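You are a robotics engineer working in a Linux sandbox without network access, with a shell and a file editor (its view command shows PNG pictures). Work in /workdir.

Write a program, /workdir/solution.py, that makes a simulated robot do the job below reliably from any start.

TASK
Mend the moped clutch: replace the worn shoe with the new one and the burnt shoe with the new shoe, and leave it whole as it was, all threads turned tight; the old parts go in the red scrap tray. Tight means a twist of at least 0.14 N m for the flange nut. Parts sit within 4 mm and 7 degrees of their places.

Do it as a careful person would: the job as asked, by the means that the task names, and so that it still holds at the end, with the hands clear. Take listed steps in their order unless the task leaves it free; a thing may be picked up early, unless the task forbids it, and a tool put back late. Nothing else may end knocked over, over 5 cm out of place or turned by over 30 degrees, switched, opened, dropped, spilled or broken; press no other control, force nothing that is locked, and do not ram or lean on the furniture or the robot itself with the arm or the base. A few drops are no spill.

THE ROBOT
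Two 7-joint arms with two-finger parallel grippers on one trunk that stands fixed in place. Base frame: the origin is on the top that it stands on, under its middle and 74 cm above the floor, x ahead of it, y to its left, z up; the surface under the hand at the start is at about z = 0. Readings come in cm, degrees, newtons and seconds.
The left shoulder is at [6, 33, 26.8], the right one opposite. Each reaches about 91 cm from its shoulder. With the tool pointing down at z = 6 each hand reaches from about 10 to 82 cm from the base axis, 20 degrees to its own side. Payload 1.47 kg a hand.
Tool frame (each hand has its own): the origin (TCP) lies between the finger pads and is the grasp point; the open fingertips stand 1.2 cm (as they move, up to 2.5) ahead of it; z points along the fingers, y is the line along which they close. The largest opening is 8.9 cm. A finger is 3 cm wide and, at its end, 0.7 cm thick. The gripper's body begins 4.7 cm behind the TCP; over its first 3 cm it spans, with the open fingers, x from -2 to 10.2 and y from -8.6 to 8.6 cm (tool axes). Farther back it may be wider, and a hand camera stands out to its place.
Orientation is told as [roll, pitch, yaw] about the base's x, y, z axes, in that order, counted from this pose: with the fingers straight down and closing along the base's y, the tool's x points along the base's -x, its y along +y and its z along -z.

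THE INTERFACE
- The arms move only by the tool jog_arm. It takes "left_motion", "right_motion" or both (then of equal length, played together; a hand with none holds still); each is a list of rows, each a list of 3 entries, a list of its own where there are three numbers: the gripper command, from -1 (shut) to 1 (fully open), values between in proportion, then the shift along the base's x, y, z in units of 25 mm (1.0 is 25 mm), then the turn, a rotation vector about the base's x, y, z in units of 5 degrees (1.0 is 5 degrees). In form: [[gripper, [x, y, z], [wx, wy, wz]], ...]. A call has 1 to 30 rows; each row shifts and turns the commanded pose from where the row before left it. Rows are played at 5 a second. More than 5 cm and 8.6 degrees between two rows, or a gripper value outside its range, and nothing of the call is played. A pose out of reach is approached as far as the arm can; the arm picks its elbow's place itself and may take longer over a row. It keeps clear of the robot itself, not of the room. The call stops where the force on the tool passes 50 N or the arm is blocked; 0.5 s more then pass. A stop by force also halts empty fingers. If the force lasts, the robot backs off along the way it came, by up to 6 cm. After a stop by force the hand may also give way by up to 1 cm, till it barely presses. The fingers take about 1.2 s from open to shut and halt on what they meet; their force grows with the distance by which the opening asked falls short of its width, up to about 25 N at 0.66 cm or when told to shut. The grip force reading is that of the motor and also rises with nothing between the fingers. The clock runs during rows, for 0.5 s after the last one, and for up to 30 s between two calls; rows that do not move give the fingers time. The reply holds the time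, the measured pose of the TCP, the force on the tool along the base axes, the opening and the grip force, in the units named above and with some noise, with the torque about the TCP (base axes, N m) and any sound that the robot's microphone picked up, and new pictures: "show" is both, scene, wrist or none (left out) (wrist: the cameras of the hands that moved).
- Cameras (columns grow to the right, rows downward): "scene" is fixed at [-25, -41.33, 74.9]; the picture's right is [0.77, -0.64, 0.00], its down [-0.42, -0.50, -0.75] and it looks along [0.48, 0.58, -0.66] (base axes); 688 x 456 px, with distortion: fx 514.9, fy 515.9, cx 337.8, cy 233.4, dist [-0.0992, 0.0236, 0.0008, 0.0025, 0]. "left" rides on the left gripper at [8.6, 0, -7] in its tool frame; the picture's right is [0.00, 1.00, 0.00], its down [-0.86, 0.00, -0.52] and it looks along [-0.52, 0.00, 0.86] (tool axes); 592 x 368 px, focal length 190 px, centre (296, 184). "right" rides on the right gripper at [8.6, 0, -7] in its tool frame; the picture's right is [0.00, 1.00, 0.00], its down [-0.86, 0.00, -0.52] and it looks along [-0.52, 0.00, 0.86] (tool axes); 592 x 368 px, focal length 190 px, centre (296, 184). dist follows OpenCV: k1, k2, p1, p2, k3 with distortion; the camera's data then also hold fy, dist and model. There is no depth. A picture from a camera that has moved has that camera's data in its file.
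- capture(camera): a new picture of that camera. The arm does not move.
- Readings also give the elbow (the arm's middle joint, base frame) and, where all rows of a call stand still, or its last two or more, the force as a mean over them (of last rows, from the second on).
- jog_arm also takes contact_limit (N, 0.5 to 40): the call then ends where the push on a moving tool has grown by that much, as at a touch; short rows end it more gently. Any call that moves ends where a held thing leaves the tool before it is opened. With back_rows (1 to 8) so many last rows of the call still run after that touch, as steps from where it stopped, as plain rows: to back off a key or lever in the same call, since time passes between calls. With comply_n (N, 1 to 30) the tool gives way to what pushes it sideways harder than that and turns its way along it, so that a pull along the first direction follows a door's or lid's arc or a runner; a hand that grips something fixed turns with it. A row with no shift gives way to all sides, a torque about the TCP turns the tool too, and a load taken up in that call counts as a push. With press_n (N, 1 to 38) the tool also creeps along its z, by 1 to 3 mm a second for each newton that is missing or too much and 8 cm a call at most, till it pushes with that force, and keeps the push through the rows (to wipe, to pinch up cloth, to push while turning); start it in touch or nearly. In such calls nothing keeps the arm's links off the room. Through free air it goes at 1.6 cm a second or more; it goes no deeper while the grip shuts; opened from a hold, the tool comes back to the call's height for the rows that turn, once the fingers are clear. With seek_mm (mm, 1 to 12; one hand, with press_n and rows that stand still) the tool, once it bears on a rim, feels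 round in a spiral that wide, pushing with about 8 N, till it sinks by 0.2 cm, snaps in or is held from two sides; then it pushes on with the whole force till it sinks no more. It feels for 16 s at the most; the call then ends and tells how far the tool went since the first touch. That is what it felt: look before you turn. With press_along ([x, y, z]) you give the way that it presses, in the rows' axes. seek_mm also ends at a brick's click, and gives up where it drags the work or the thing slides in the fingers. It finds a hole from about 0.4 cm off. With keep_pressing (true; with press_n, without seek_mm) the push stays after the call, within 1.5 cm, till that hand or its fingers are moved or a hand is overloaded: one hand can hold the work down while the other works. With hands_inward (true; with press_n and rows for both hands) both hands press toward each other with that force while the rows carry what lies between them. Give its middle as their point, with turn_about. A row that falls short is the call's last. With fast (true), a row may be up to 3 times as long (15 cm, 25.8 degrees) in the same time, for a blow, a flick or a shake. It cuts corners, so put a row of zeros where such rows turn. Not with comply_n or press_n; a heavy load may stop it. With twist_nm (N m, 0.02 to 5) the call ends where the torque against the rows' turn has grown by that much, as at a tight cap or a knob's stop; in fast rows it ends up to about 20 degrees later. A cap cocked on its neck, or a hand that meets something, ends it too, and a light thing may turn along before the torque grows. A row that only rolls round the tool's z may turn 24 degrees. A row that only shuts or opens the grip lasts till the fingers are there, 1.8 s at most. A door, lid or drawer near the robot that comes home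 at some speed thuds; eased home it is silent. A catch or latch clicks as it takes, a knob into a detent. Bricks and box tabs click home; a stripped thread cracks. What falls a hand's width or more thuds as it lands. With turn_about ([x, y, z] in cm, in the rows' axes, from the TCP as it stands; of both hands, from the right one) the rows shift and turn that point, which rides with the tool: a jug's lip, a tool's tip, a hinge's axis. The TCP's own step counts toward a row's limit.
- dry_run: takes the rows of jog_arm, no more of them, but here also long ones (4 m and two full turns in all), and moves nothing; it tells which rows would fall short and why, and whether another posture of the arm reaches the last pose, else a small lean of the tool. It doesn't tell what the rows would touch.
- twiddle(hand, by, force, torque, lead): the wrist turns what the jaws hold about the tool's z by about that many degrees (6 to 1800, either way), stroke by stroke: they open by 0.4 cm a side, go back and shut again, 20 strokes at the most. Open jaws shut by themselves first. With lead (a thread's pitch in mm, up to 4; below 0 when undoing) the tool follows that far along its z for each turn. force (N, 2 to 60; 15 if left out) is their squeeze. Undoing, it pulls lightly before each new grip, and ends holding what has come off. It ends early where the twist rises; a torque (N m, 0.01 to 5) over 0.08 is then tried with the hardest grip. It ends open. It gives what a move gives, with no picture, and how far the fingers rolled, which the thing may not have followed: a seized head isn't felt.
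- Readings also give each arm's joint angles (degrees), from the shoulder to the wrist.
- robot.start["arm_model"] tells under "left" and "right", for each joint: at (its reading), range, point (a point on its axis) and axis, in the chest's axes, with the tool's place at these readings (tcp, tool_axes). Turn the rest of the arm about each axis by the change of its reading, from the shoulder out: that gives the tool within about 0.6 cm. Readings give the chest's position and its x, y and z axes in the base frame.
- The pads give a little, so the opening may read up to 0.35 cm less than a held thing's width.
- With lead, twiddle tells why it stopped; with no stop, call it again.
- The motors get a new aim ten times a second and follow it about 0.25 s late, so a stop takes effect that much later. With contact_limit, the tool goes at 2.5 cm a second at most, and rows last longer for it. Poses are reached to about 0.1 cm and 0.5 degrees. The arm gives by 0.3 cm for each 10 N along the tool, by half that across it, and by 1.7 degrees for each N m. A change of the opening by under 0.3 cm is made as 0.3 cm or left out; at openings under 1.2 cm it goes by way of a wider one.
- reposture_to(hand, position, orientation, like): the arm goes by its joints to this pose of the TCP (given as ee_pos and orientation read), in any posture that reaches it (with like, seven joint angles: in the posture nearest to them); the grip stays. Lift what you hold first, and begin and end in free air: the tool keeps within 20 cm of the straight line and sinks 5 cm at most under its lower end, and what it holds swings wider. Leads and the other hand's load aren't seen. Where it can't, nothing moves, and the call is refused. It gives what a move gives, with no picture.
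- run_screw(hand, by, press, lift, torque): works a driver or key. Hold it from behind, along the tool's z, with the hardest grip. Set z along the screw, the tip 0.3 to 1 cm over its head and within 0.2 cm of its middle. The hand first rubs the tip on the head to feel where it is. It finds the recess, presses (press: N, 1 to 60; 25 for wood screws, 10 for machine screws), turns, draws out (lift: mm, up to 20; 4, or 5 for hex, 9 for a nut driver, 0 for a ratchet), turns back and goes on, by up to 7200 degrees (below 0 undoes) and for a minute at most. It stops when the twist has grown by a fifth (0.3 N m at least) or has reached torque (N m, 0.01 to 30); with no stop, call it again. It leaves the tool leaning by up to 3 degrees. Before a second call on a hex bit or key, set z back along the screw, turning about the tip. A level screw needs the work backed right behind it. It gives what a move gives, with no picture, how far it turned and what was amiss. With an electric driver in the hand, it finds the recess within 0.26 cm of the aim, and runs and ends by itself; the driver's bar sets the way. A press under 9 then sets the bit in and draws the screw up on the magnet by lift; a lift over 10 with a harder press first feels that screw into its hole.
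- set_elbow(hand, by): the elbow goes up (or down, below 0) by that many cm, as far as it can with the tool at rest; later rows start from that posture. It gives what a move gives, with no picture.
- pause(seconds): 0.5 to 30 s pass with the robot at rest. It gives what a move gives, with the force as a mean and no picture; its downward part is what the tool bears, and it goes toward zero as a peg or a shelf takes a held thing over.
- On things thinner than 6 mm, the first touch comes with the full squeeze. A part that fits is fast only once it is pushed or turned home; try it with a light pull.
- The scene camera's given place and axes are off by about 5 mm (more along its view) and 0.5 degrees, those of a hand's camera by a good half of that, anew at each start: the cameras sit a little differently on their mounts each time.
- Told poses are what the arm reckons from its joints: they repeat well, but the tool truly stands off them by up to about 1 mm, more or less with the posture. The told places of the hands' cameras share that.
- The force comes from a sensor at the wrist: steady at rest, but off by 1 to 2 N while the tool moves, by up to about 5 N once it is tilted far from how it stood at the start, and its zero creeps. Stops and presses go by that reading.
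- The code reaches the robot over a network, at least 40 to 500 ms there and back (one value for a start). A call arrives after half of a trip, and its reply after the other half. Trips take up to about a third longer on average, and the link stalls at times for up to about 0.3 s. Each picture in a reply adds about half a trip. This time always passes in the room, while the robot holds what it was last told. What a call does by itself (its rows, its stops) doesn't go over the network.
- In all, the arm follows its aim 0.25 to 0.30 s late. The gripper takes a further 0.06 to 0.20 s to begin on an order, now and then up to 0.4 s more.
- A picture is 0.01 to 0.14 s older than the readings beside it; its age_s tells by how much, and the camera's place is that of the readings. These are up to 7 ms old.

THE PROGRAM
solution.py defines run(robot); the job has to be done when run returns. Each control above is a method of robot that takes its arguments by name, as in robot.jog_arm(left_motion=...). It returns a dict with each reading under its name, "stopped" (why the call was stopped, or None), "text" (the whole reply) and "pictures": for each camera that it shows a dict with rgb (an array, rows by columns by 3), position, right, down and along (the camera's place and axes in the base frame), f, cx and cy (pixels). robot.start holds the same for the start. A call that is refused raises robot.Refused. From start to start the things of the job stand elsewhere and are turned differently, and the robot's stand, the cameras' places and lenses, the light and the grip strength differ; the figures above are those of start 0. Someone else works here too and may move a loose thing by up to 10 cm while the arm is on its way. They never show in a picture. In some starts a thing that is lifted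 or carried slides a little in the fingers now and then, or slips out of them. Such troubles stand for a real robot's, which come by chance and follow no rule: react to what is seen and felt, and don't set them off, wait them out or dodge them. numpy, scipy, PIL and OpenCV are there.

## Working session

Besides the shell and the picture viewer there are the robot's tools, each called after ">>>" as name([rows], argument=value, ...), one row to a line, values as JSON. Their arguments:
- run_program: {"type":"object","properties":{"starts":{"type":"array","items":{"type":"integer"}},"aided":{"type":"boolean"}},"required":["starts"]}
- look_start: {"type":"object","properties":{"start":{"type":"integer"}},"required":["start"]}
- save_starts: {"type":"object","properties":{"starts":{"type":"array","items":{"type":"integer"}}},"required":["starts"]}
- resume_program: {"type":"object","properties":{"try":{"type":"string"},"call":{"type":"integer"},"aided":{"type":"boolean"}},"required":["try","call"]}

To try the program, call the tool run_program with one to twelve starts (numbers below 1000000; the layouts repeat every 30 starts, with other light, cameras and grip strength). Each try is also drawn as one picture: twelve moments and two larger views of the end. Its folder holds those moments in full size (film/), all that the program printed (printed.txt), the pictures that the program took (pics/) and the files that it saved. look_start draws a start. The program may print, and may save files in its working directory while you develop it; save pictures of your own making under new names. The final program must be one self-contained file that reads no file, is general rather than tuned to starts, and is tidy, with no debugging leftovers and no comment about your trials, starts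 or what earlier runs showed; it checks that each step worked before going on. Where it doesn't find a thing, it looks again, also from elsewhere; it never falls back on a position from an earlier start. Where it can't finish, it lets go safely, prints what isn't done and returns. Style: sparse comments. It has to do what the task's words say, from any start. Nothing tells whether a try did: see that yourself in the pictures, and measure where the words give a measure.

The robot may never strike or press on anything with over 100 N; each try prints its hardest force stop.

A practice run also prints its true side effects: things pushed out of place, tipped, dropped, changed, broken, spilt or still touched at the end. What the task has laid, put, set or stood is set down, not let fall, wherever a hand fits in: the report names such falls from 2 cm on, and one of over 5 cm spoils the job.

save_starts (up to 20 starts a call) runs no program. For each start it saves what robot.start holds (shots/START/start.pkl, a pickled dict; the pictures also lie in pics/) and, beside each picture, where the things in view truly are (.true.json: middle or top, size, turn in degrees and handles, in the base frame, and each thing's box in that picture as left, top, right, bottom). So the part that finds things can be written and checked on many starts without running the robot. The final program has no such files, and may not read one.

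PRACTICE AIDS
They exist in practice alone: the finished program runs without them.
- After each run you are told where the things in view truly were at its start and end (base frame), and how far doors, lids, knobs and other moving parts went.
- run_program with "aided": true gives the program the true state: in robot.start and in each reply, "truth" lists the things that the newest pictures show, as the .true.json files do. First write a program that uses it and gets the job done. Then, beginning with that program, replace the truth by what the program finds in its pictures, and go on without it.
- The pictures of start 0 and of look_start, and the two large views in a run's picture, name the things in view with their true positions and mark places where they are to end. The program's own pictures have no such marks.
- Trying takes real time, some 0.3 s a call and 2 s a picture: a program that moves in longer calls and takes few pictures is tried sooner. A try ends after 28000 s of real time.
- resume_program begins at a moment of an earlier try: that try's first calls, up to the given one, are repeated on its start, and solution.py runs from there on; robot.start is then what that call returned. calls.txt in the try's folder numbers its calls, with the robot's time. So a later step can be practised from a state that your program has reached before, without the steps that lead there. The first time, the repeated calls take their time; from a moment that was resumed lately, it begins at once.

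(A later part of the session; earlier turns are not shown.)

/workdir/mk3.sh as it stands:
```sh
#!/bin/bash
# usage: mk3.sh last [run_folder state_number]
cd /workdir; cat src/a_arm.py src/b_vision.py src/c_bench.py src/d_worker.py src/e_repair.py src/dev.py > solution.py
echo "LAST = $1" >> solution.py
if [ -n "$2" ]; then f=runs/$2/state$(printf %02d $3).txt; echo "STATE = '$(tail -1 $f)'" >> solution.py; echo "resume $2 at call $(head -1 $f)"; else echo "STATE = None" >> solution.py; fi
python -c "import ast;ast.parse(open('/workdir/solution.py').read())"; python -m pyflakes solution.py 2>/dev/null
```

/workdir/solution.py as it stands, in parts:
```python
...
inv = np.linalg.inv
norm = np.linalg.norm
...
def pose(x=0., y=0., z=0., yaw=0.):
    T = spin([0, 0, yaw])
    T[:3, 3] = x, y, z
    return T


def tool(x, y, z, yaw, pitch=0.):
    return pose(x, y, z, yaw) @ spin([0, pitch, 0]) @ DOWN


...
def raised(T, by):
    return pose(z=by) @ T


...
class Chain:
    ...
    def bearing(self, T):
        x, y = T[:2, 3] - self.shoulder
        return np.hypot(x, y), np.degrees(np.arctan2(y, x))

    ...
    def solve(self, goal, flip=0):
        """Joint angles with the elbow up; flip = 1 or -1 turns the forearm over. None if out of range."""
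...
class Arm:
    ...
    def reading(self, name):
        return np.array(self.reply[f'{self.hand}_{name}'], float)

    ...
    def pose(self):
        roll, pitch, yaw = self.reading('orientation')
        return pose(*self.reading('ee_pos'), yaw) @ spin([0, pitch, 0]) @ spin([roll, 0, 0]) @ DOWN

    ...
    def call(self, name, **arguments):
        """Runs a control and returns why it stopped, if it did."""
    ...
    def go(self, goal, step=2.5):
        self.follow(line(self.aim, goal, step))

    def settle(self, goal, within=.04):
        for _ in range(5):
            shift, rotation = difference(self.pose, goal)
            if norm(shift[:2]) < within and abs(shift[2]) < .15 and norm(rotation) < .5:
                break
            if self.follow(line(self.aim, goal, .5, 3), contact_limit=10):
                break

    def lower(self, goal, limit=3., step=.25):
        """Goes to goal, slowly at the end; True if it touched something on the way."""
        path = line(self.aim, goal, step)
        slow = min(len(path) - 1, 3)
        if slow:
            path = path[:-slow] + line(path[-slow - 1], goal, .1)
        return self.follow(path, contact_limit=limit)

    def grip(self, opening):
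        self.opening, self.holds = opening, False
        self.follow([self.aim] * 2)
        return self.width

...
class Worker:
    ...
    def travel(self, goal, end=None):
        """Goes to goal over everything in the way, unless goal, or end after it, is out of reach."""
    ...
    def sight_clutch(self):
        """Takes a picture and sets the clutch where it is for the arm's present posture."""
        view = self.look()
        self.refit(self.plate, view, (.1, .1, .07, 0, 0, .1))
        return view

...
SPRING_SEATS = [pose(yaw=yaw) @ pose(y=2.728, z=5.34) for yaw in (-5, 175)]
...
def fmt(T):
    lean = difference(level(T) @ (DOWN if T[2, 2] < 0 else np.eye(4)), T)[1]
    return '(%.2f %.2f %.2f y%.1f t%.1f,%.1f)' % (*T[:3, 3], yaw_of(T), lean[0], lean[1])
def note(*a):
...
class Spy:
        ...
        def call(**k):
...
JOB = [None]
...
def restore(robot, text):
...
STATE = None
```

View /workdir/v/m.png

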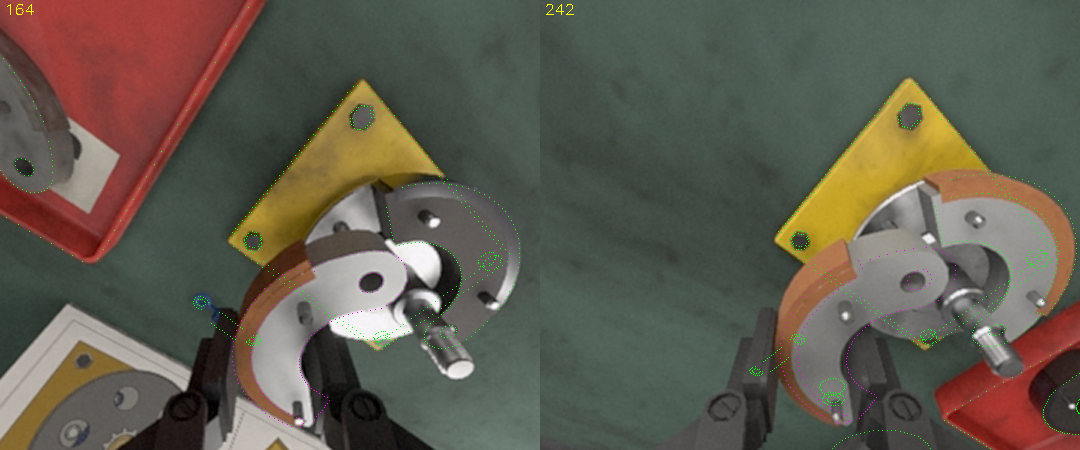

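```bash
cd /workdir; sed -n '/10 check/,$p' runs/023_start2/log.txt | cut -c1-1100; echo; tail -14 runs/023_start26/log.txt | cut -c1-330; echo; tail -22 runs/023_start27/log.txt | cut -c1-330
```

```text
[197 552] ===== 10 check real 443
[200 556] refit clutch ok n120 1.00 d[-0.01  0.    0.01] r[ 0.  0. -0.]
[200 556] refit new shoe ok n163 0.93 d[-0.02  0.02  0.02] r[0.  0.  0.2]
[200 556] shoe (-0.02 -0.02 0.02 y0.2 t0.0,0.0)
[200 556] refit new shoe ok n113 0.96 d[-0.01 -0.04  0.01] r[0.  0.  0.2]
[200 556] shoe (-0.04 0.02 0.01 y-0.0 t0.0,0.0)
[203 560] refit clutch ok n87 1.00 d[-0.02  0.02  0.01] r[0. 0. 0.]
[203 560] refit new shoe ok n142 0.99 d[ 0.03 -0.02 -0.  ] r[0. 0. 0.]
[203 560] shoe (0.00 0.00 0.02 y0.3 t0.0,0.0)
[203 560] refit new shoe ok n136 0.97 d[ 0.04 -0.02 -0.  ] r[ 0.   0.  -0.5]
[203 560] shoe (-0.06 -0.02 0.01 y-0.5 t0.0,0.0)
[203 560] ===== 11 spring 1 real 448
[203 560] span 4.94
[206 568] refit spring ok n68 0.94 d[0.04 0.17 0.02] r[0.  0.  1.1]
[209 576] gripped spring 1.04 -0.01 [-0.6  0.4  0.2]
[213 585] refit clutch ok n118 0.99 d[ 0.04 -0.05 -0.01] r[ 0.  0. -0.]
[213 585] held spring ok n38 0.84 d[-0.07  0.16 -0.08] r[-0.2  0.5 -0.3]
[218 590] insert spring (21.25 5.59 7.94 y-4.7 t-0.3,-0.5) (21.19 5.57 9.33 y-4.7 t-0.2,-0.8)
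[219 593]    down True 0.23 (21.21 5.51 8.17 y-4.7 t-0.2,-0.8) [-0.2 -0.3  0.1] [ 0.05 -0.02  0.  ]
[222 596] refit clutch ok n119 0.99 d[ 0.02  0.   -0.01] r[ 0.  0. -0.]
[222 596] refit spring ok n55 0.76 d[ 0.04 -0.12  0.21] r[ 2.7 -1.1 -0.6]
[222 596] ===== 12 spring 2 real 472
[222 596] span 5.01
[226 606] refit spring ok n72 1.00 d[0.05 0.14 0.02] r[ 0.   0.  -0.2]
[229 614] gripped spring 1.04 0.0 [-0.1 -0.3  0.4]
[232 618] refit clutch ok n115 1.00 d[-0.03  0.03  0.03] r[ 0.  0. -0.]
[232 618] held spring ok n44 0.90 d[-0.16 -0.14 -0.15] r[ 0.1 -0.5 -0.9]
[234 621] insert spring (17.85 0.42 7.95 y175.1 t-0.2,-0.6) (17.87 0.39 9.32 y174.7 t0.1,-0.6)
[235 623]    down True 0.16 (17.83 0.40 8.11 y174.8 t0.1,-0.6) [-0.1 -0.1  0.3] [ 0.01 -0.01  0.01]
[238 626] refit clutch ok n120 1.00 d[-0.   -0.   -0.01] r[0. 0. 0.]
[238 626] refit spring ok n53 0.74 d[-0.04  0.01  0.11] r[ 0.5  0.7 -0.7]
[238 626] ===== 13 bell on real 492
[241 631] refit bell ok n188 0.97 d[-0.03  0.05 -0.02] r[ 0.  0. -0.]
[244 640] gripped bell 3.12 -0.04 [-1.   0.1  1.2]
[247 646] refit clutch ok n36 1.00 d[-0.   -0.04 -0.  ] r[ 0.  0. -0.]
[247 646] held bell ok n101 0.87 d[-0.02  0.09 -0.  ] r[-0.5 -0.1 -0.3]
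[248 647] insert bell (19.53 3.11 9.53 y60.2 t-0.2,-0.2) (19.50 3.11 16.36 y60.2 t0.0,0.1)
[250 655]    down True 0.03 (19.54 3.10 9.56 y60.2 t0.0,0.1) [-0.4  0.5 -2.7] [-0.08 -0.03  0.  ]
[252 658] ===== 14 nut on real 514
[255 664] refit nut ok n44 0.98 d[-0.07  0.1   0.01] r[0. 0. 1.]
[258 673] gripped nut 1.68 0.06 [-0.2 -0.1  0.2]
[261 677] refit clutch ok n80 1.00 d[ 0.03 -0.    0.04] r[ 0.   0.  -0.1]
[261 677] held nut ok n22 0.79 d[-0.03 -0.04 -0.12] r[ 0.  -0.9  0. ]
[266 682] insert nut (19.52 3.06 12.46 y120.2 t-0.6,-0.5) (19.56 3.04 13.21 y120.0 t-0.6,-0.3)
[267 685]    down True -0.23 (19.51 2.96 12.23 y120.5 t-0.3,-0.8) [ 0.7 -0.6  0.5] [-0.07  0.    0.02]
[268 749] twiddle None (19.48 3.03 11.84 y-90.6 t0.2,-0.9) 2.64 t: 749.3 | left_ee_pos: [19.48, 3.03, 11.84] | left_orientation: [0.9, 0.2, -90.6] | left_wrist_force: [-0.4, -0.1, -0.2] | left_mean force: [-0.28, 0.15, -0.3] | left_moment: [0.03, -0.05, 0.0] | left_width: 2.64 | left_gripper_force: 0.0 | left_joint angles: [125.6, -33.0, -60.2, 152.3, -38.0, 52.2, -175.2] | left_elbow: [17.69, 41.6, 52.79] | right_ee_pos: [38.03, -38.0, 35.98] | right_orientation: [-0.1, -0.1, -179.8] | right_wrist_force: [-0.2, 0.2, 0.2] | right_mean force: [-0.25, 0.23, 0.14] | right_moment: [-0.03, -0.03, -0.03] | right_width: 8.88 | right_gripper_force: 0.0 | right_joint angles: [-7.0, -29.3, -1.4, 122.6, -0.6, 86.8, -8.4] | right_elbow: [-3.71, -31.9, 54.89] | chest position: [-0.01, 0.01, 26.79] | chest axes: [[1.0, 0.0, 0.0], [0.0, 1.0, 0.0], [0.0, 0.0, 1.0]] | fingers rolled: 1110.0 | strokes: 7
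[269 811] twiddle None (19.48 3.03 11.49 y-91.0 t-0.0,-1.1) 2.64 t: 811.4 | left_ee_pos: [19.48, 3.03, 11.49] | left_orientation: [1.1, 0.0, -91.0] | left_wrist_force: [-0.4, 0.4, 0.0] | left_mean force: [-0.12, 0.3, -0.07] | left_moment: [-0.03, -0.04, 0.0] | left_width: 2.64 | left_gripper_force: 0.1 | left_joint angles: [125.5, -32.6, -60.5, 152.8, -38.5, 51.1, -175.3] | left_elbow: [17.61, 41.39, 52.89] | right_ee_pos: [38.02, -38.0, 35.98] | right_orientation: [-0.1, -0.1, -179.8] | right_wrist_force: [-0.3, 0.5, 0.1] | right_mean force: [-0.27, 0.52, 0.11] | right_moment: [-0.07, -0.03, -0.02] | right_width: 8.88 | right_gripper_force: 0.1 | right_joint angles: [-7.0, -29.3, -1.4, 122.6, -0.6, 86.8, -8.4] | right_elbow: [-3.71, -31.9, 54.89] | chest position: [-0.01, 0.01, 26.79] | chest axes: [[1.0, 0.0, 0.0], [0.0, 1.0, 0.0], [0.0, 0.0, 1.0]] | fingers rolled: 900.0 | strokes: 6
[270 836] twiddle the twist at the wrist rose to the torque asked for (19.49 3.05 11.44 y-6.6 t-0.3,-1.1) 2.64 t: 835.6 | left_ee_pos: [19.49, 3.05, 11.44] | left_orientation: [-0.2, -1.1, -6.6] | left_wrist_force: [0.0, 0.1, -0.2] | left_mean force: [-0.27, 0.22, -0.17] | left_moment: [0.0, 0.01, 0.0] | left_width: 2.64 | left_gripper_force: 0.0 | left_joint angles: [96.8, -20.1, -31.8, 155.0, -16.7, 42.7, -107.7] | left_elbow: [9.41, 38.51, 55.9] | right_ee_pos: [38.03, -38.01, 35.98] | right_orientation: [-0.1, -0.1, -179.8] | right_wrist_force: [-0.2, 0.5, 0.3] | right_mean force: [-0.19, 0.48, 0.09] | right_moment: [-0.07, -0.03, -0.02] | right_width: 8.88 | right_gripper_force: 0.0 | right_joint angles: [-7.0, -29.3, -1.5, 122.6, -0.6, 86.8, -8.4] | right_elbow: [-3.71, -31.9, 54.89] | chest position: [-0.01, 0.01, 26.79] | chest axes: [[1.0, 0.0, 0.0], [0.0, 1.0, 0.0], [0.0, 0.0, 1.0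]] | fingers rolled: 134.0 | strokes: 3 | stopped: the twist at the wrist rose to the torque asked for
[272 839] ===== 15 clear real 656
[274 842] END real 657

[179 470]    short: left hand would fall short: row 20, 21, 22, 23, 24, 27, 28 (row 20: joint 1 at its end (1 is at the shoulder); short by 0.8 cm and 1.0 degrees; another posture 
[180 470]    short: left hand would fall short: row 11, 12, 13, 14, 15, 18, 19 (row 11: joint 1 at its end (1 is at the shoulder); short by 2.0 cm and 3.0 degrees; another posture 
[181 470]    short: left hand would fall short: row 11, 12, 13, 14, 15, 18, 20, 22, 24, 27, 28, 29 (row 11: joint 1 at its end (1 is at the shoulder); short by 1.9 cm and 2.0 degre
[182 470]    short: left hand would fall short: row 21, 22, 23, 24, 25, 28, 29 (row 21: joint 1 at its end (1 is at the shoulder); short by 1.7 cm and 1.0 degrees; another posture 
[183 470]    short: left hand would fall short: row 11, 12, 13, 14, 15, 18, 19 (row 11: joint 1 at its end (1 is at the shoulder); short by 1.8 cm and 4.0 degrees; another posture 
[184 470]    short: left hand would fall short: row 11, 12, 13, 14, 15, 19, 22, 24, 28, 29, 30 (row 11: joint 1 at its end (1 is at the shoulder); short by 1.8 cm and 1.0 degrees; 
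[185 470]    short: left hand would fall short: row 22, 23, 24, 25, 26, 29, 30 (row 22: joint 1 at its end (1 is at the shoulder); short by 0.9 cm and 1.0 degrees; another posture 
[186 470]    short: left hand would fall short: row 11, 12, 13, 14, 15, 18, 19 (row 11: joint 1 at its end (1 is at the shoulder); short by 2.4 cm and 5.0 degrees; another posture 
[187 470]    short: left hand would fall short: row 11, 12, 13, 14, 15, 28, 29, 30 (row 11: joint 1 at its end (1 is at the shoulder); short by 2.8 cm and 2.0 degrees; another post
[188 470]    short: left hand would fall short: row 22, 23, 24, 25, 26, 29, 30 (row 22: joint 1 at its end (1 is at the shoulder); short by 2.0 cm and 1.0 degrees; another posture 
[189 470]    short: left hand would fall short: row 11, 12, 13, 14, 15, 16, 19, 20 (row 11: joint 1 at its end (1 is at the shoulder); short by 0.9 cm and 2.0 degrees; another post
[190 470]    short: left hand would fall short: row 6, 7, 8, 9, 10, 11, 12, 13, 14, 15, 16 (row 6: joint 1 at its end (1 is at the shoulder); short by 5.3 cm and 4.0 degrees; anoth
[191 470]    short: left hand would fall short: row 13, 14, 15, 16, 17 (row 13: joint 1 at its end (1 is at the shoulder); short by 2.6 cm and 3.0 degrees; another posture of the a
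[191 470] FAILED Mishap('there is no place for the burnt shoe') [('run', 1246), ('<lambda>', 1166), ('remove_shoe', 1117), ('scrap', 1104), ('carry', 914)]

[79 315] refit spring ok n53 0.74 d[-0.01  0.08  0.01] r[0.  0.  0.1]
[81 319] missed spring 1.8 1.01
[86 323] refit clutch ok n112 0.99 d[-0.04 -0.01 -0.03] r[0. 0. 0.]
[86 323] refit spring ok n65 0.90 d[-0.    0.01  0.01] r[0.  0.  0.1]
[89 331] gripped spring 1.04 0.26 [ 0.6  0.1 -0.3]
[96 344] ===== 5 apart real 289
[99 347] refit clutch ok n94 1.00 d[0.01 0.04 0.03] r[ 0.  0. -0.]
[99 347] shades [np.float32(53.080208), np.float32(17.403372)] (14.41 3.16 3.48 y-90.2 t0.0,0.0)
[99 347] ===== 6 worn out real 291
[102 350] refit clutch ok n82 1.00 d[-0.02 -0.05  0.02] r[0. 0. 0.]
[102 350] refit worn shoe ok n114 0.92 d[-0.04  0.06 -0.02] r[0.2 0.9 1.2]
[110 364] swung True -1.23 0.48 (20.75 1.86 8.17 y21.1 t-0.1,0.1) (20.70 1.85 8.05 y21.1 t0.0,0.0) [3.4 1.6 0. ]
[115 368] refit clutch ok n85 0.92 d[ 0.04  0.04 -0.03] r[ 0.   0.  -0.1]
[115 368] refit worn shoe ok n91 0.71 d[ 0.03  0.04 -0.04] r[0.  0.  0.6]
[118 376] gripped worn shoe 3.0 -0.05 [-0.7 -2.4  0.3]
[122 383] held worn shoe ok n69 0.79 d[ 0.26 -0.13  0.07] r[-0.8  0.8  2.5]
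[122 383] refit scrap tray BAD n31 0.49 d[-0.08  0.01 -0.04] r[ 0.   0.  -0.1]
[126 390] ===== 7 new 1 real 322
[133 414]    short: left hand would fall short: row 16 (row 16: the arm would meet the robot's body; short by 1.3 cm and 7.0 degrees; another posture of the arm reaches the last po
[134 414]    short: left hand would fall short: row 16 (row 16: the arm would meet the robot's body; short by 2.1 cm and 3.0 degrees; another posture of the arm reaches the last po
[135 414]    short: left hand would fall short: row 16 (row 16: the arm would meet the robot's body; short by 1.9 cm and 3.0 degrees; another posture of the arm reaches the last po
[138 416] FAILED Mishap('the left arm could not change its posture (it found no way there; nothing moved)') [('run', 1246), ('<lambda>', 1165), ('fit_shoe', 1121), ('take', 885), ('pick', 873), ('approach', 846), ('turn_forearm', 762), ('reposture', 274)]
```

```bash
cd /workdir; cat > x3.py <<'E'

def run(robot):
    robot = Spy(robot)
    job, first = restore(robot, STATE); JOB[0] = job; arm = job.arm
    note(sorted(arm.reply.keys()))
    J = lambda tag: note(tag, fmt(arm.pose), arm.reading('joint angles'), arm.reading('elbow'), None if arm.chain.solve(arm.pose, arm.flip) is None else arm.chain.solve(arm.pose, arm.flip).round())
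    seat = job.plate.pose @ SPRING_SEATS[0]
    for s in (1.3, 1.6, 1.9, 2.2):
        g = seat @ pose(yaw=180) @ tool(s, 0, 2.72, 0)
        arm.opening = 1.3
        job.travel(raised(g, 6)); job.sight_clutch(); seat = job.plate.pose @ SPRING_SEATS[0]; g = seat @ pose(yaw=180) @ tool(s, 0, 2.72, 0)
        arm.go(raised(g, 3.2)); arm.settle(raised(g, 3.2)); t = arm.lower(g, 4, .3); arm.settle(g); note('shift', s, t, arm.z - g[2, 3], arm.reading('wrist_force'))
        for w in (1.7, 2.05, 2.4, 2.75):
            arm.grip(w); note('   ', w, arm.width, arm.reading('wrist_force'), (inv(g) @ arm.pose)[:3, 3])
            if norm(arm.reading('wrist_force')) > 5: break
        arm.grip(1.3); arm.go(raised(g, 6))
    arm.opening = 4
    for x, y, z, j7 in [(24, 13, 14, 90), (24, 13, 14, 160), (30, -6, 8, 160), (30, -6, 8, 0), (20, 14, 14, 0), (20, 14, 14, -160), (40, 0, 8, -160), (40, 0, 8, 160), (20, 14, 14, 160), (20, 14, 14, 90)]:
        T = tool(x, y, z, j7 + 180 + arm.chain.bearing(pose(x, y))[1])
        ok = job.travel(T); J('travel %s' % ok)
        if abs(arm.reading('joint angles')[2]) > 25:
            arm.call('set_elbow', hand='left', by=15); J('   elbow')
E
./mk3.sh 10 018_start1 5; cat x3.py >> solution.py
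```

```text
resume 018_start1 at call 98
```

>>> resume_program(try="runs/018_start1", call=98)

```text
start 1: the program ran to its end; ended at 494 s after 83 calls; force stops 0; side effects: none; picture: runs/024_start1/film.png
truly, at the start (base frame, cm): new shoe middle [38.5, 12.4, 1.4], turned 123.0 degrees; new shoe middle [11.7, 16.3, 1.4], turned 147.0 degrees; blue shoe spring middle [29.7, 5.7, 5.9], turned 175.0 degrees; blue shoe spring middle [29.3, 0.3, 5.9], turned 175.0 degrees; clutch bell middle [29.5, 3.0, 6.1], turned -90.0 degrees; flange nut middle [29.5, 3.0, 9.3], turned -90.0 degrees; worn shoe middle [31.4, 2.8, 4.9], turned -90.0 degrees; burnt shoe middle [27.6, 3.2, 4.9], turned 90.0 degrees; red scrap tray top [30.5, -16.5, 0.4], turned -90.0 degrees; clutch leaflet middle [56.0, 11.1, 13.3], turned -92.0 degrees; red plug cap middle [41.4, 43.8, 3.4], turned -90.0 degrees; long head nut middle [36.0, 40.6, 2.1], turned -90.0 degrees; thick washer middle [30.8, 40.6, 2.1], turned -90.0 degrees; long head nut middle [36.0, 45.0, 2.1], turned -90.0 degrees; red scrap tray middle [30.5, -16.5, 1.3], turned -90.0 degrees; thick washer middle [30.8, 45.0, 2.1], turned -90.0 degrees
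truly, at the end (base frame, cm): new shoe middle [38.5, 12.4, 1.4], turned 123.0 degrees; new shoe middle [11.7, 16.3, 1.4], turned 147.0 degrees; blue shoe spring middle [39.9, -0.1, 0.5], turned 85.0 degrees; blue shoe spring middle [16.1, 3.9, 0.5], turned 175.0 degrees; clutch bell middle [10.1, -14.1, 2.5], turned -90.0 degrees; flange nut middle [16.0, -2.0, 0.7], turned -130.0 degrees; worn shoe middle [31.4, 2.8, 4.9], turned -90.0 degrees; burnt shoe middle [27.5, 3.2, 4.9], turned 90.0 degrees; red scrap tray top [30.5, -16.5, 0.4], turned -90.0 degrees; hollow dowel middle [25.6, 40.6, 1.6], turned -90.0 degrees; red scrap tray middle [30.5, -16.5, 1.3], turned -90.0 degrees; clutch leaflet middle [56.0, 11.1, 13.3], turned -92.0 degrees; wooden peg board middle [33.8, 47.2, 1.2], turned -90.0 degrees; new spark plug middle [41.4, 51.6, 4.7], turned -90.0 degrees
```

```bash
cd /workdir; grep -v refit runs/024_start1/log.txt | cut -c1-420
```

```text
[99 357] ['arm_model', 'chest axes', 'chest position', 'left_ee_pos', 'left_elbow', 'left_gripper_force', 'left_joint angles', 'left_mean force', 'left_moment', 'left_orientation', 'left_width', 'left_wrist_force', 'pictures', 'right_ee_pos', 'right_elbow', 'right_gripper_force', 'right_joint angles', 'right_mean force', 'right_moment', 'right_orientation', 'right_width', 'right_wrist_force', 'stopped', 't', 'text']
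[104 366] shift 1.3 False -0.01 [ 0.  -0.5 -0.2]
[105 368]     1.7 1.68 [-0.1  1.9  0.7] [-0.03 -0.1   0.02]
[106 369]     2.05 1.88 [-0.1  5.5  2.3] [-0.04 -0.17  0.01]
[113 380] shift 1.6 False -0.03 [ 0.2 -0.8 -0.4]
[114 382]     1.7 1.68 [ 0.2 -0.7 -0.4] [0.02 0.01 0.02]
[115 383]     2.05 2.04 [-0.6  1.6  0.4] [-0.01 -0.07  0.02]
[116 384]     2.4 2.41 [-1.9  2.1  0.8] [-0.12 -0.04  0.04]
[117 386]     2.75 2.77 [-1.4  1.9  0.5] [-0.13 -0.09  0.08]
[131 404] shift 1.9 False -0.02 [ 0.3 -0.8 -0.5]
[132 405]     1.7 1.65 [ 0.2 -0.8 -0.4] [ 0.03 -0.01  0.02]
[133 406]     2.05 2.04 [ 0.2 -0.8 -0.5] [ 0.03 -0.01  0.02]
[134 408]     2.4 2.35 [ 0.2 -0.7 -0.5] [ 0.03 -0.01  0.02]
[135 409]     2.75 2.72 [-0.5  0.7 -0.9] [-0.02 -0.02  0.  ]
[147 425] shift 2.2 False 0.03 [ 0.2 -0.6  0.1]
[148 426]     1.7 1.71 [ 0.2 -0.7  0. ] [-0.01  0.02 -0.02]
[149 428]     2.05 2.04 [ 0.2 -0.6 -0.1] [-0.01  0.02 -0.02]
[150 429]     2.4 2.44 [ 0.3 -0.7  0.1] [-0.01  0.02 -0.01]
[151 430]     2.75 2.72 [ 0.2 -0.6  0. ] [-0.01  0.02 -0.01]
[155 437] travel True (24.02 13.04 13.95 y-138.1 t0.1,-0.1) [ 33.4 -35.8  15.4 163.   11.2  52.2  81. ] [-5.59 39.02 53.49] [ 48. -35.   0. 163.  -0.  51.  90.]
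[157 441] travel True (24.02 12.99 13.95 y-68.0 t0.0,-0.1) [ 19.7 -38.8  29.6 162.3  22.2  54.8 142.3] [-8.8  35.61 52.49] [ 48. -35.   0. 163.  -0.  51. 160.]
[158 442]    elbow (24.01 12.99 13.94 y-68.0 t0.1,0.0) [ 25.3 -37.2  23.8 162.6  17.6  53.5 146. ] [-7.4  36.98 53.11] [ 48. -34.   0. 163.  -0.  51. 160.]
[160 445] travel True (30.04 -6.03 8.01 y-78.3 t0.2,0.0) [ 22.9  13.7  35.7 129.7 -12.6  40.  169.3] [15.   25.91 54.29] [ 58.  11.   0. 130.  -0.  39. 160.]
[161 446]    elbow (29.96 -5.98 8.02 y-78.3 t0.2,0.0) [ 22.9  13.5  35.8 130.  -12.5  39.8 169.2] [14.89 25.9  54.3 ] [ 58.  11.   0. 130.  -0.  39. 160.]
[163 453] travel True (29.98 -6.00 8.02 y121.6 t0.4,-0.0) [  1.3  20.9  58.1 129.  -26.7  43.1  19.4] [18.99 28.31 53.19] [ 58.  11.   0. 130.  -0.  39.   0.]
[164 454]    elbow (29.99 -6.00 8.02 y121.7 t0.4,-0.0) [  8.3  17.6  50.7 129.4 -20.9  41.5  15.4] [17.29 27.19 53.69] [ 58.  11.   0. 130.  -0.  39.   0.]
[166 457] travel True (20.05 14.00 14.01 y126.0 t-0.3,0.0) [ 21.1 -51.6  34.1 167.   29.9  62.5 -24.9] [-14.    37.51  48.4 ] [ 53. -44.   0. 168.   0.  56.  -1.]
[167 459]    elbow (20.05 14.00 13.98 y126.5 t-0.3,0.0) [ 39.2 -45.7  15.4 168.2  13.4  56.9 -10.8] [-8.42 42.89 50.89] [ 53. -44.   0. 169.   0.  56.  -0.]
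[169 465] travel True (20.06 14.00 13.90 y-33.5 t-0.2,0.1) [  71.7  -46.3  -19.9  167.9  -16.7   57.7 -146.8] [ 2.1  50.4  50.61] [  53.  -44.    0.  169.    0.   56. -160.]
[171 468] travel True (40.01 0.02 8.03 y-24.3 t-0.0,-0.1) [  76.2   15.8  -32.5  126.6   13.    40.5 -169.5] [11.69 21.81 53.79] [  44.   13.    0.  127.   -0.   40. -160.]
[172 470]    elbow (40.00 0.03 8.02 y-24.2 t-0.1,-0.2) [  76.1   15.8  -32.4  126.7   13.    40.4 -169.5] [11.69 21.81 53.79] [  44.   13.    0.  127.   -0.   39. -160.]
[176 485] travel True (39.99 0.03 8.01 y-64.1 t-0.3,-0.1) [  3.8  17.5  41.  126.7 -17.4  40.9 172.6] [18.39 28.69 53.49] [ 44.  13.   0. 127.   0.  39. 160.]
[177 487]    elbow (40.00 0.01 8.02 y-64.1 t-0.3,-0.1) [ 28.9  13.8  15.4 127.   -5.5  39.5 164. ] [15.71 25.99 54.11] [ 44.  13.   0. 127.   0.  39. 160.]
[179 490] travel True (20.03 13.98 14.00 y-73.5 t-0.2,0.1) [ 40.2 -45.4  14.4 168.1  12.5  56.9 150. ] [-8.11 43.19 51.01] [ 53. -44.   0. 168.   0.  56. 160.]
[181 494] travel True (20.04 14.04 14.04 y-143.7 t-0.1,-0.1) [ 54.9 -44.4  -1.5 168.4  -1.3  56.   90.8] [-3.48 46.79 51.41] [ 53. -45.   0. 168.  -0.  56.  90.]
```

```bash
cd /workdir && wc -l src/*.py && cat mk3.sh && cat src/a_arm.py
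```

```text
  298 src/a_arm.py
  318 src/b_vision.py
   80 src/c_bench.py
  256 src/d_worker.py
   77 src/dev.py
    8 src/dev0.py
  220 src/e_repair.py
 1257 total
#!/bin/bash
# usage: mk3.sh last [run_folder state_number]
cd /workdir; cat src/a_arm.py src/b_vision.py src/c_bench.py src/d_worker.py src/e_repair.py src/dev.py > solution.py
echo "LAST = $1" >> solution.py
if [ -n "$2" ]; then f=runs/$2/state$(printf %02d $3).txt; echo "STATE = '$(tail -1 $f)'" >> solution.py; echo "resume $2 at call $(head -1 $f)"; else echo "STATE = None" >> solution.py; fi
python -c "import ast;ast.parse(open('/workdir/solution.py').read())"; python -m pyflakes solution.py 2>/dev/null
"""Replaces both shoes of the moped clutch with the left arm, guided by its hand camera.

Lengths are in cm, angles in degrees, and poses are 4 x 4 matrices in the base frame.
"""
import itertools

import cv2
import numpy as np


class Mishap(Exception):
    """A step did not work out."""


class Dropped(Mishap):
    """The held part has left the fingers."""


# ---------------------------------------------------------------- poses

DOWN = np.diag([-1., 1., -1., 1.])
inv = np.linalg.inv
norm = np.linalg.norm


def spin(vector):
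    T = np.eye(4)
    T[:3, :3] = cv2.Rodrigues(np.radians(np.array(vector, float)))[0]
    return T


def pose(x=0., y=0., z=0., yaw=0.):
    T = spin([0, 0, yaw])
    T[:3, 3] = x, y, z
    return T


def tool(x, y, z, yaw, pitch=0.):
    return pose(x, y, z, yaw) @ spin([0, pitch, 0]) @ DOWN


def nudge(six):
    return pose(*six[:3]) @ spin(six[3:])


def raised(T, by):
    return pose(z=by) @ T


def at_height(T, z):
    return raised(T, z - T[2, 3])


def apply(T, points):
    return np.asarray(points, float) @ T[:3, :3].T + T[:3, 3]


def wrap(angle, period=360):
    return (angle + period / 2) % period - period / 2


def polar(radius, angle, z=0.):
    a = np.radians(angle)
    return np.stack(np.broadcast_arrays(radius * np.cos(a), radius * np.sin(a), z), -1)


def yaw_of(T):
    return np.degrees(np.arctan2(-T[0, 1], T[1, 1]))


def tilt_of(T):
    return np.degrees(np.arccos(np.clip(T[2, 2], -1, 1)))


def level(T):
    return pose(*T[:3, 3], yaw_of(T))


def apart(A, B):
    return norm(A[:2, 3] - B[:2, 3])


def difference(A, B):
    """Shift and rotation vector from A to B along the base axes."""
    return B[:3, 3] - A[:3, 3], np.degrees(cv2.Rodrigues(B[:3, :3] @ A[:3, :3].T)[0].ravel())


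def line(A, B, step=2.5, turn=8.):
    shift, rotation = difference(A, B)
    n = int(max(1, np.ceil(norm(shift) / step), np.ceil(norm(rotation) / turn)))
    return [pose(*(A[:3, 3] + shift * k / n)) @ spin(rotation * k / n) @ pose(*-A[:3, 3]) @ A
            for k in range(1, n + 1)]


def angles_of(T):
    R = T @ DOWN
    return np.degrees([np.arctan2(R[2, 1], R[2, 2]), -np.arcsin(R[2, 0]), np.arctan2(R[1, 0], R[0, 0])])


# ---------------------------------------------------------------- the arm

OPEN = 8.9


def fingertip(width):
    return np.interp(width, [0, 2, 4, 6, OPEN], [2.48, 2.52, 2.45, 2.11, 1.25])


def finger_points(width, side):
    tip = fingertip(width)
    profile = [(0, tip), (.7, tip), (1.4, tip - 1), (2.1, -2.3), (3.1, -3.3), (4.2, -4.6), (0, -4.6)]
    return np.array([(x, side * (width / 2 + y), z) for x in (-1.4, -.7, 0, .7, 1.4) for y, z in profile])


def hand_points(width):
    """Points on the underside of the gripper, its camera and the wrist, in the tool frame."""
    body = [(x, y, -4.7) for x in np.linspace(-2, 10.2, 13) for y in np.linspace(-3, 3, 7)]
    wrist = polar(5., np.arange(0, 360, 15), -9.)
    return np.vstack([finger_points(width, 1), finger_points(width, -1), body, wrist])


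class Chain:
    """Kinematics of one arm."""

    def __init__(self, start, hand):
        model = start['arm_model'][hand]
        chest = pose(*start['chest position'])
        chest[:3, :3] = np.transpose(start['chest axes'])
        self.readings = np.array(model['at'])
        self.limits = np.array(model['range']) + [4, -4]
        self.points = apply(chest, model['point'])
        axes = np.array(model['axis']) @ chest[:3, :3].T
        self.axes = axes / norm(axes, axis=1)[:, None]
        tcp = pose(*model['tcp'])
        tcp[:3, :3] = np.transpose(model['tool_axes'])
        self.tcp = chest @ tcp
        self.shoulder = self.points[0, :2]

    def bearing(self, T):
        x, y = T[:2, 3] - self.shoulder
        return np.hypot(x, y), np.degrees(np.arctan2(y, x))

    def forward(self, joints):
        T, points, axes = np.eye(4), [], []
        for point, axis, angle in zip(self.points, self.axes, joints - self.readings):
            points.append(apply(T, point))
            axes.append(T[:3, :3] @ axis)
            T = T @ pose(*point) @ spin(axis * angle) @ pose(*-point)
        return T @ self.tcp, np.array(points), np.array(axes)

    def solve(self, goal, flip=0):
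        """Joint angles with the elbow up; flip = 1 or -1 turns the forearm over. None if out of range."""
        joints = np.array([self.axes[0, 2] * self.bearing(goal)[1], -15, 0, 140, 160 * flip, -35 if flip else 45, 0])
        joints[6] = np.sign(self.axes[6] @ -self.tcp[:3, 2]) * wrap(yaw_of(goal) - yaw_of(self.forward(joints)[0]))
        free = np.arange(7) != (4 if flip else 2)
        for _ in range(40):
            T, points, axes = self.forward(joints)
            shift, rotation = difference(T, goal)
            error = np.r_[shift, 20 * np.radians(rotation)]
            if norm(error) < .02:
                joints[6] = wrap(joints[6])
                inside = (joints > self.limits[:, 0]).all() and (joints < self.limits[:, 1]).all()
                return joints if inside else None
            J = np.c_[np.cross(axes, T[:3, 3] - points), 20 * axes].T[:, free]
            joints[free] += np.clip(np.degrees(np.linalg.solve(J.T @ J + .5 * np.eye(6), J.T @ error)), -15, 15)
        return None

    def slack(self, goal, flip=0):
        """How far the joints stay from their ends at goal and above it; below 0 if it is out of reach."""
        solutions = [self.solve(T, flip) for T in (goal, raised(goal, 6))]
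        if any(joints is None for joints in solutions):
            return -1
        return min(abs(self.limits.T - joints).min() * (1 - abs(joints[6]) / 400) for joints in solutions)


class Arm:
    def __init__(self, robot, hand):
        self.robot, self.hand = robot, hand
        self.chain = Chain(robot.start, hand)
        self.reply = robot.start
        self.aim = self.pose
        self.opening = self.width
        self.flip = 0
        self.holds = False

    def reading(self, name):
        return np.array(self.reply[f'{self.hand}_{name}'], float)

    @property
    def pose(self):
        roll, pitch, yaw = self.reading('orientation')
        return pose(*self.reading('ee_pos'), yaw) @ spin([0, pitch, 0]) @ spin([roll, 0, 0]) @ DOWN

    @property
    def z(self):
        return self.reading('ee_pos')[2]

    @property
    def width(self):
        return float(self.reading('width'))

    def call(self, name, **arguments):
        """Runs a control and returns why it stopped, if it did."""
        self.reply = getattr(self.robot, name)(**arguments)
        shift, rotation = difference(self.aim, self.pose)
        if self.reply['stopped'] or norm(shift) > .3 or norm(rotation) > 1.5:
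            self.aim = self.pose
        else:  # moving the aim part of the way to the reading works off a steady error without hunting
            self.aim = pose(*(self.aim[:3, 3] + .5 * shift)) @ spin(.4 * rotation) @ pose(*-self.aim[:3, 3]) @ self.aim
        return self.reply['stopped']

    def rows(self, path, start):
        command = float(np.clip(2 * self.opening / OPEN - 1, -1, 1))
        steps = [difference(A, B) for A, B in zip([start] + path, path)]
        return [[command, (shift / 2.5).tolist(), (rotation / 5).tolist()] for shift, rotation in steps]

    def follow(self, path, **options):
        """Plays a list of poses; True if a touch ended it."""
        for k in range(0, len(path), 30):
            part = path[k:k + 30]
            rows, self.aim = self.rows(part, self.aim), part[-1]
            stopped = self.call('jog_arm', **{self.hand + '_motion': rows}, **options)
            if self.holds and self.width < self.holds - .4:
                self.holds = False
                raise Dropped('a part slipped out of the fingers')
            if stopped and 'contact_limit' in options:
                return True
            shift, rotation = difference(self.pose, part[-1])
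            if stopped or (not options and (norm(shift) > 1 or norm(rotation) > 4)):
                raise Mishap(f'the arm did not get to its place ({stopped})')
        return False

    def reaches(self, path):
        part = path[::-1][::int(np.ceil(len(path) / 30))][::-1]
        try:
            text = self.robot.dry_run(**{self.hand + '_motion': self.rows(part, self.aim)})['text']
        except self.robot.Refused:
            return False
        return 'fall short' not in text

    def go(self, goal, step=2.5):
        self.follow(line(self.aim, goal, step))

    def settle(self, goal, within=.04):
        for _ in range(5):
            shift, rotation = difference(self.pose, goal)
            if norm(shift[:2]) < within and abs(shift[2]) < .15 and norm(rotation) < .5:
                break
            if self.follow(line(self.aim, goal, .5, 3), contact_limit=10):
                break

    def lower(self, goal, limit=3., step=.25):
        """Goes to goal, slowly at the end; True if it touched something on the way."""
        path = line(self.aim, goal, step)
        slow = min(len(path) - 1, 3)
        if slow:
            path = path[:-slow] + line(path[-slow - 1], goal, .1)
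        return self.follow(path, contact_limit=limit)

    def grip(self, opening):
        self.opening, self.holds = opening, False
        self.follow([self.aim] * 2)
        return self.width

    def reposture(self, goal, flip=0):
        joints = self.chain.solve(goal, flip)
        like = {} if joints is None else {'like': joints.tolist()}
        self.aim = goal
        try:
            self.call('reposture_to', hand=self.hand, position=goal[:3, 3].tolist(),
                      orientation=angles_of(goal).tolist(), **like)
        except self.robot.Refused as reason:
            self.aim = self.pose
            raise Mishap(f'the {self.hand} arm could not change its posture ({reason})')
        forearm = self.reading('joint angles')[4]
        self.flip = int(np.sign(forearm)) if abs(forearm) > 90 else 0

    def roll_at(self, T):
        """What the last joint will read at T in the present posture."""
        now = self.pose
        change = yaw_of(T) - yaw_of(now) - self.chain.bearing(T)[1] + self.chain.bearing(now)[1]
        return wrap(self.reading('joint angles')[6] + change)

    def sweep(self, A, B, step=2.5):
        """Poses from A to B on an arc round the shoulder, turning the way that the last joint allows."""
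        (r0, a0), (r1, a1) = self.chain.bearing(A), self.chain.bearing(B)
        swing = wrap(a1 - a0)
        turn = wrap(yaw_of(B) - yaw_of(A))
        turn += 360 * round((self.roll_at(B) - self.roll_at(A) + swing - turn) / 360)
        lean0, lean1 = (difference(DOWN, inv(level(T)) @ T)[1] for T in (A, B))
        length = norm([r1 - r0, np.radians(swing) * max(r0, r1), B[2, 3] - A[2, 3]])
        n = int(np.ceil(max(1, length / step, (abs(turn) + norm(lean1 - lean0)) / 8)))
        path = []
        for k in np.arange(1, n + 1) / n:
            place = polar(r0 + k * (r1 - r0), a0 + k * swing, A[2, 3] + k * (B[2, 3] - A[2, 3]))
            path.append(pose(*place + [*self.chain.shoulder, 0], yaw_of(A) + k * turn)
                        @ spin(lean0 + k * (lean1 - lean0)) @ DOWN)
        return path
```

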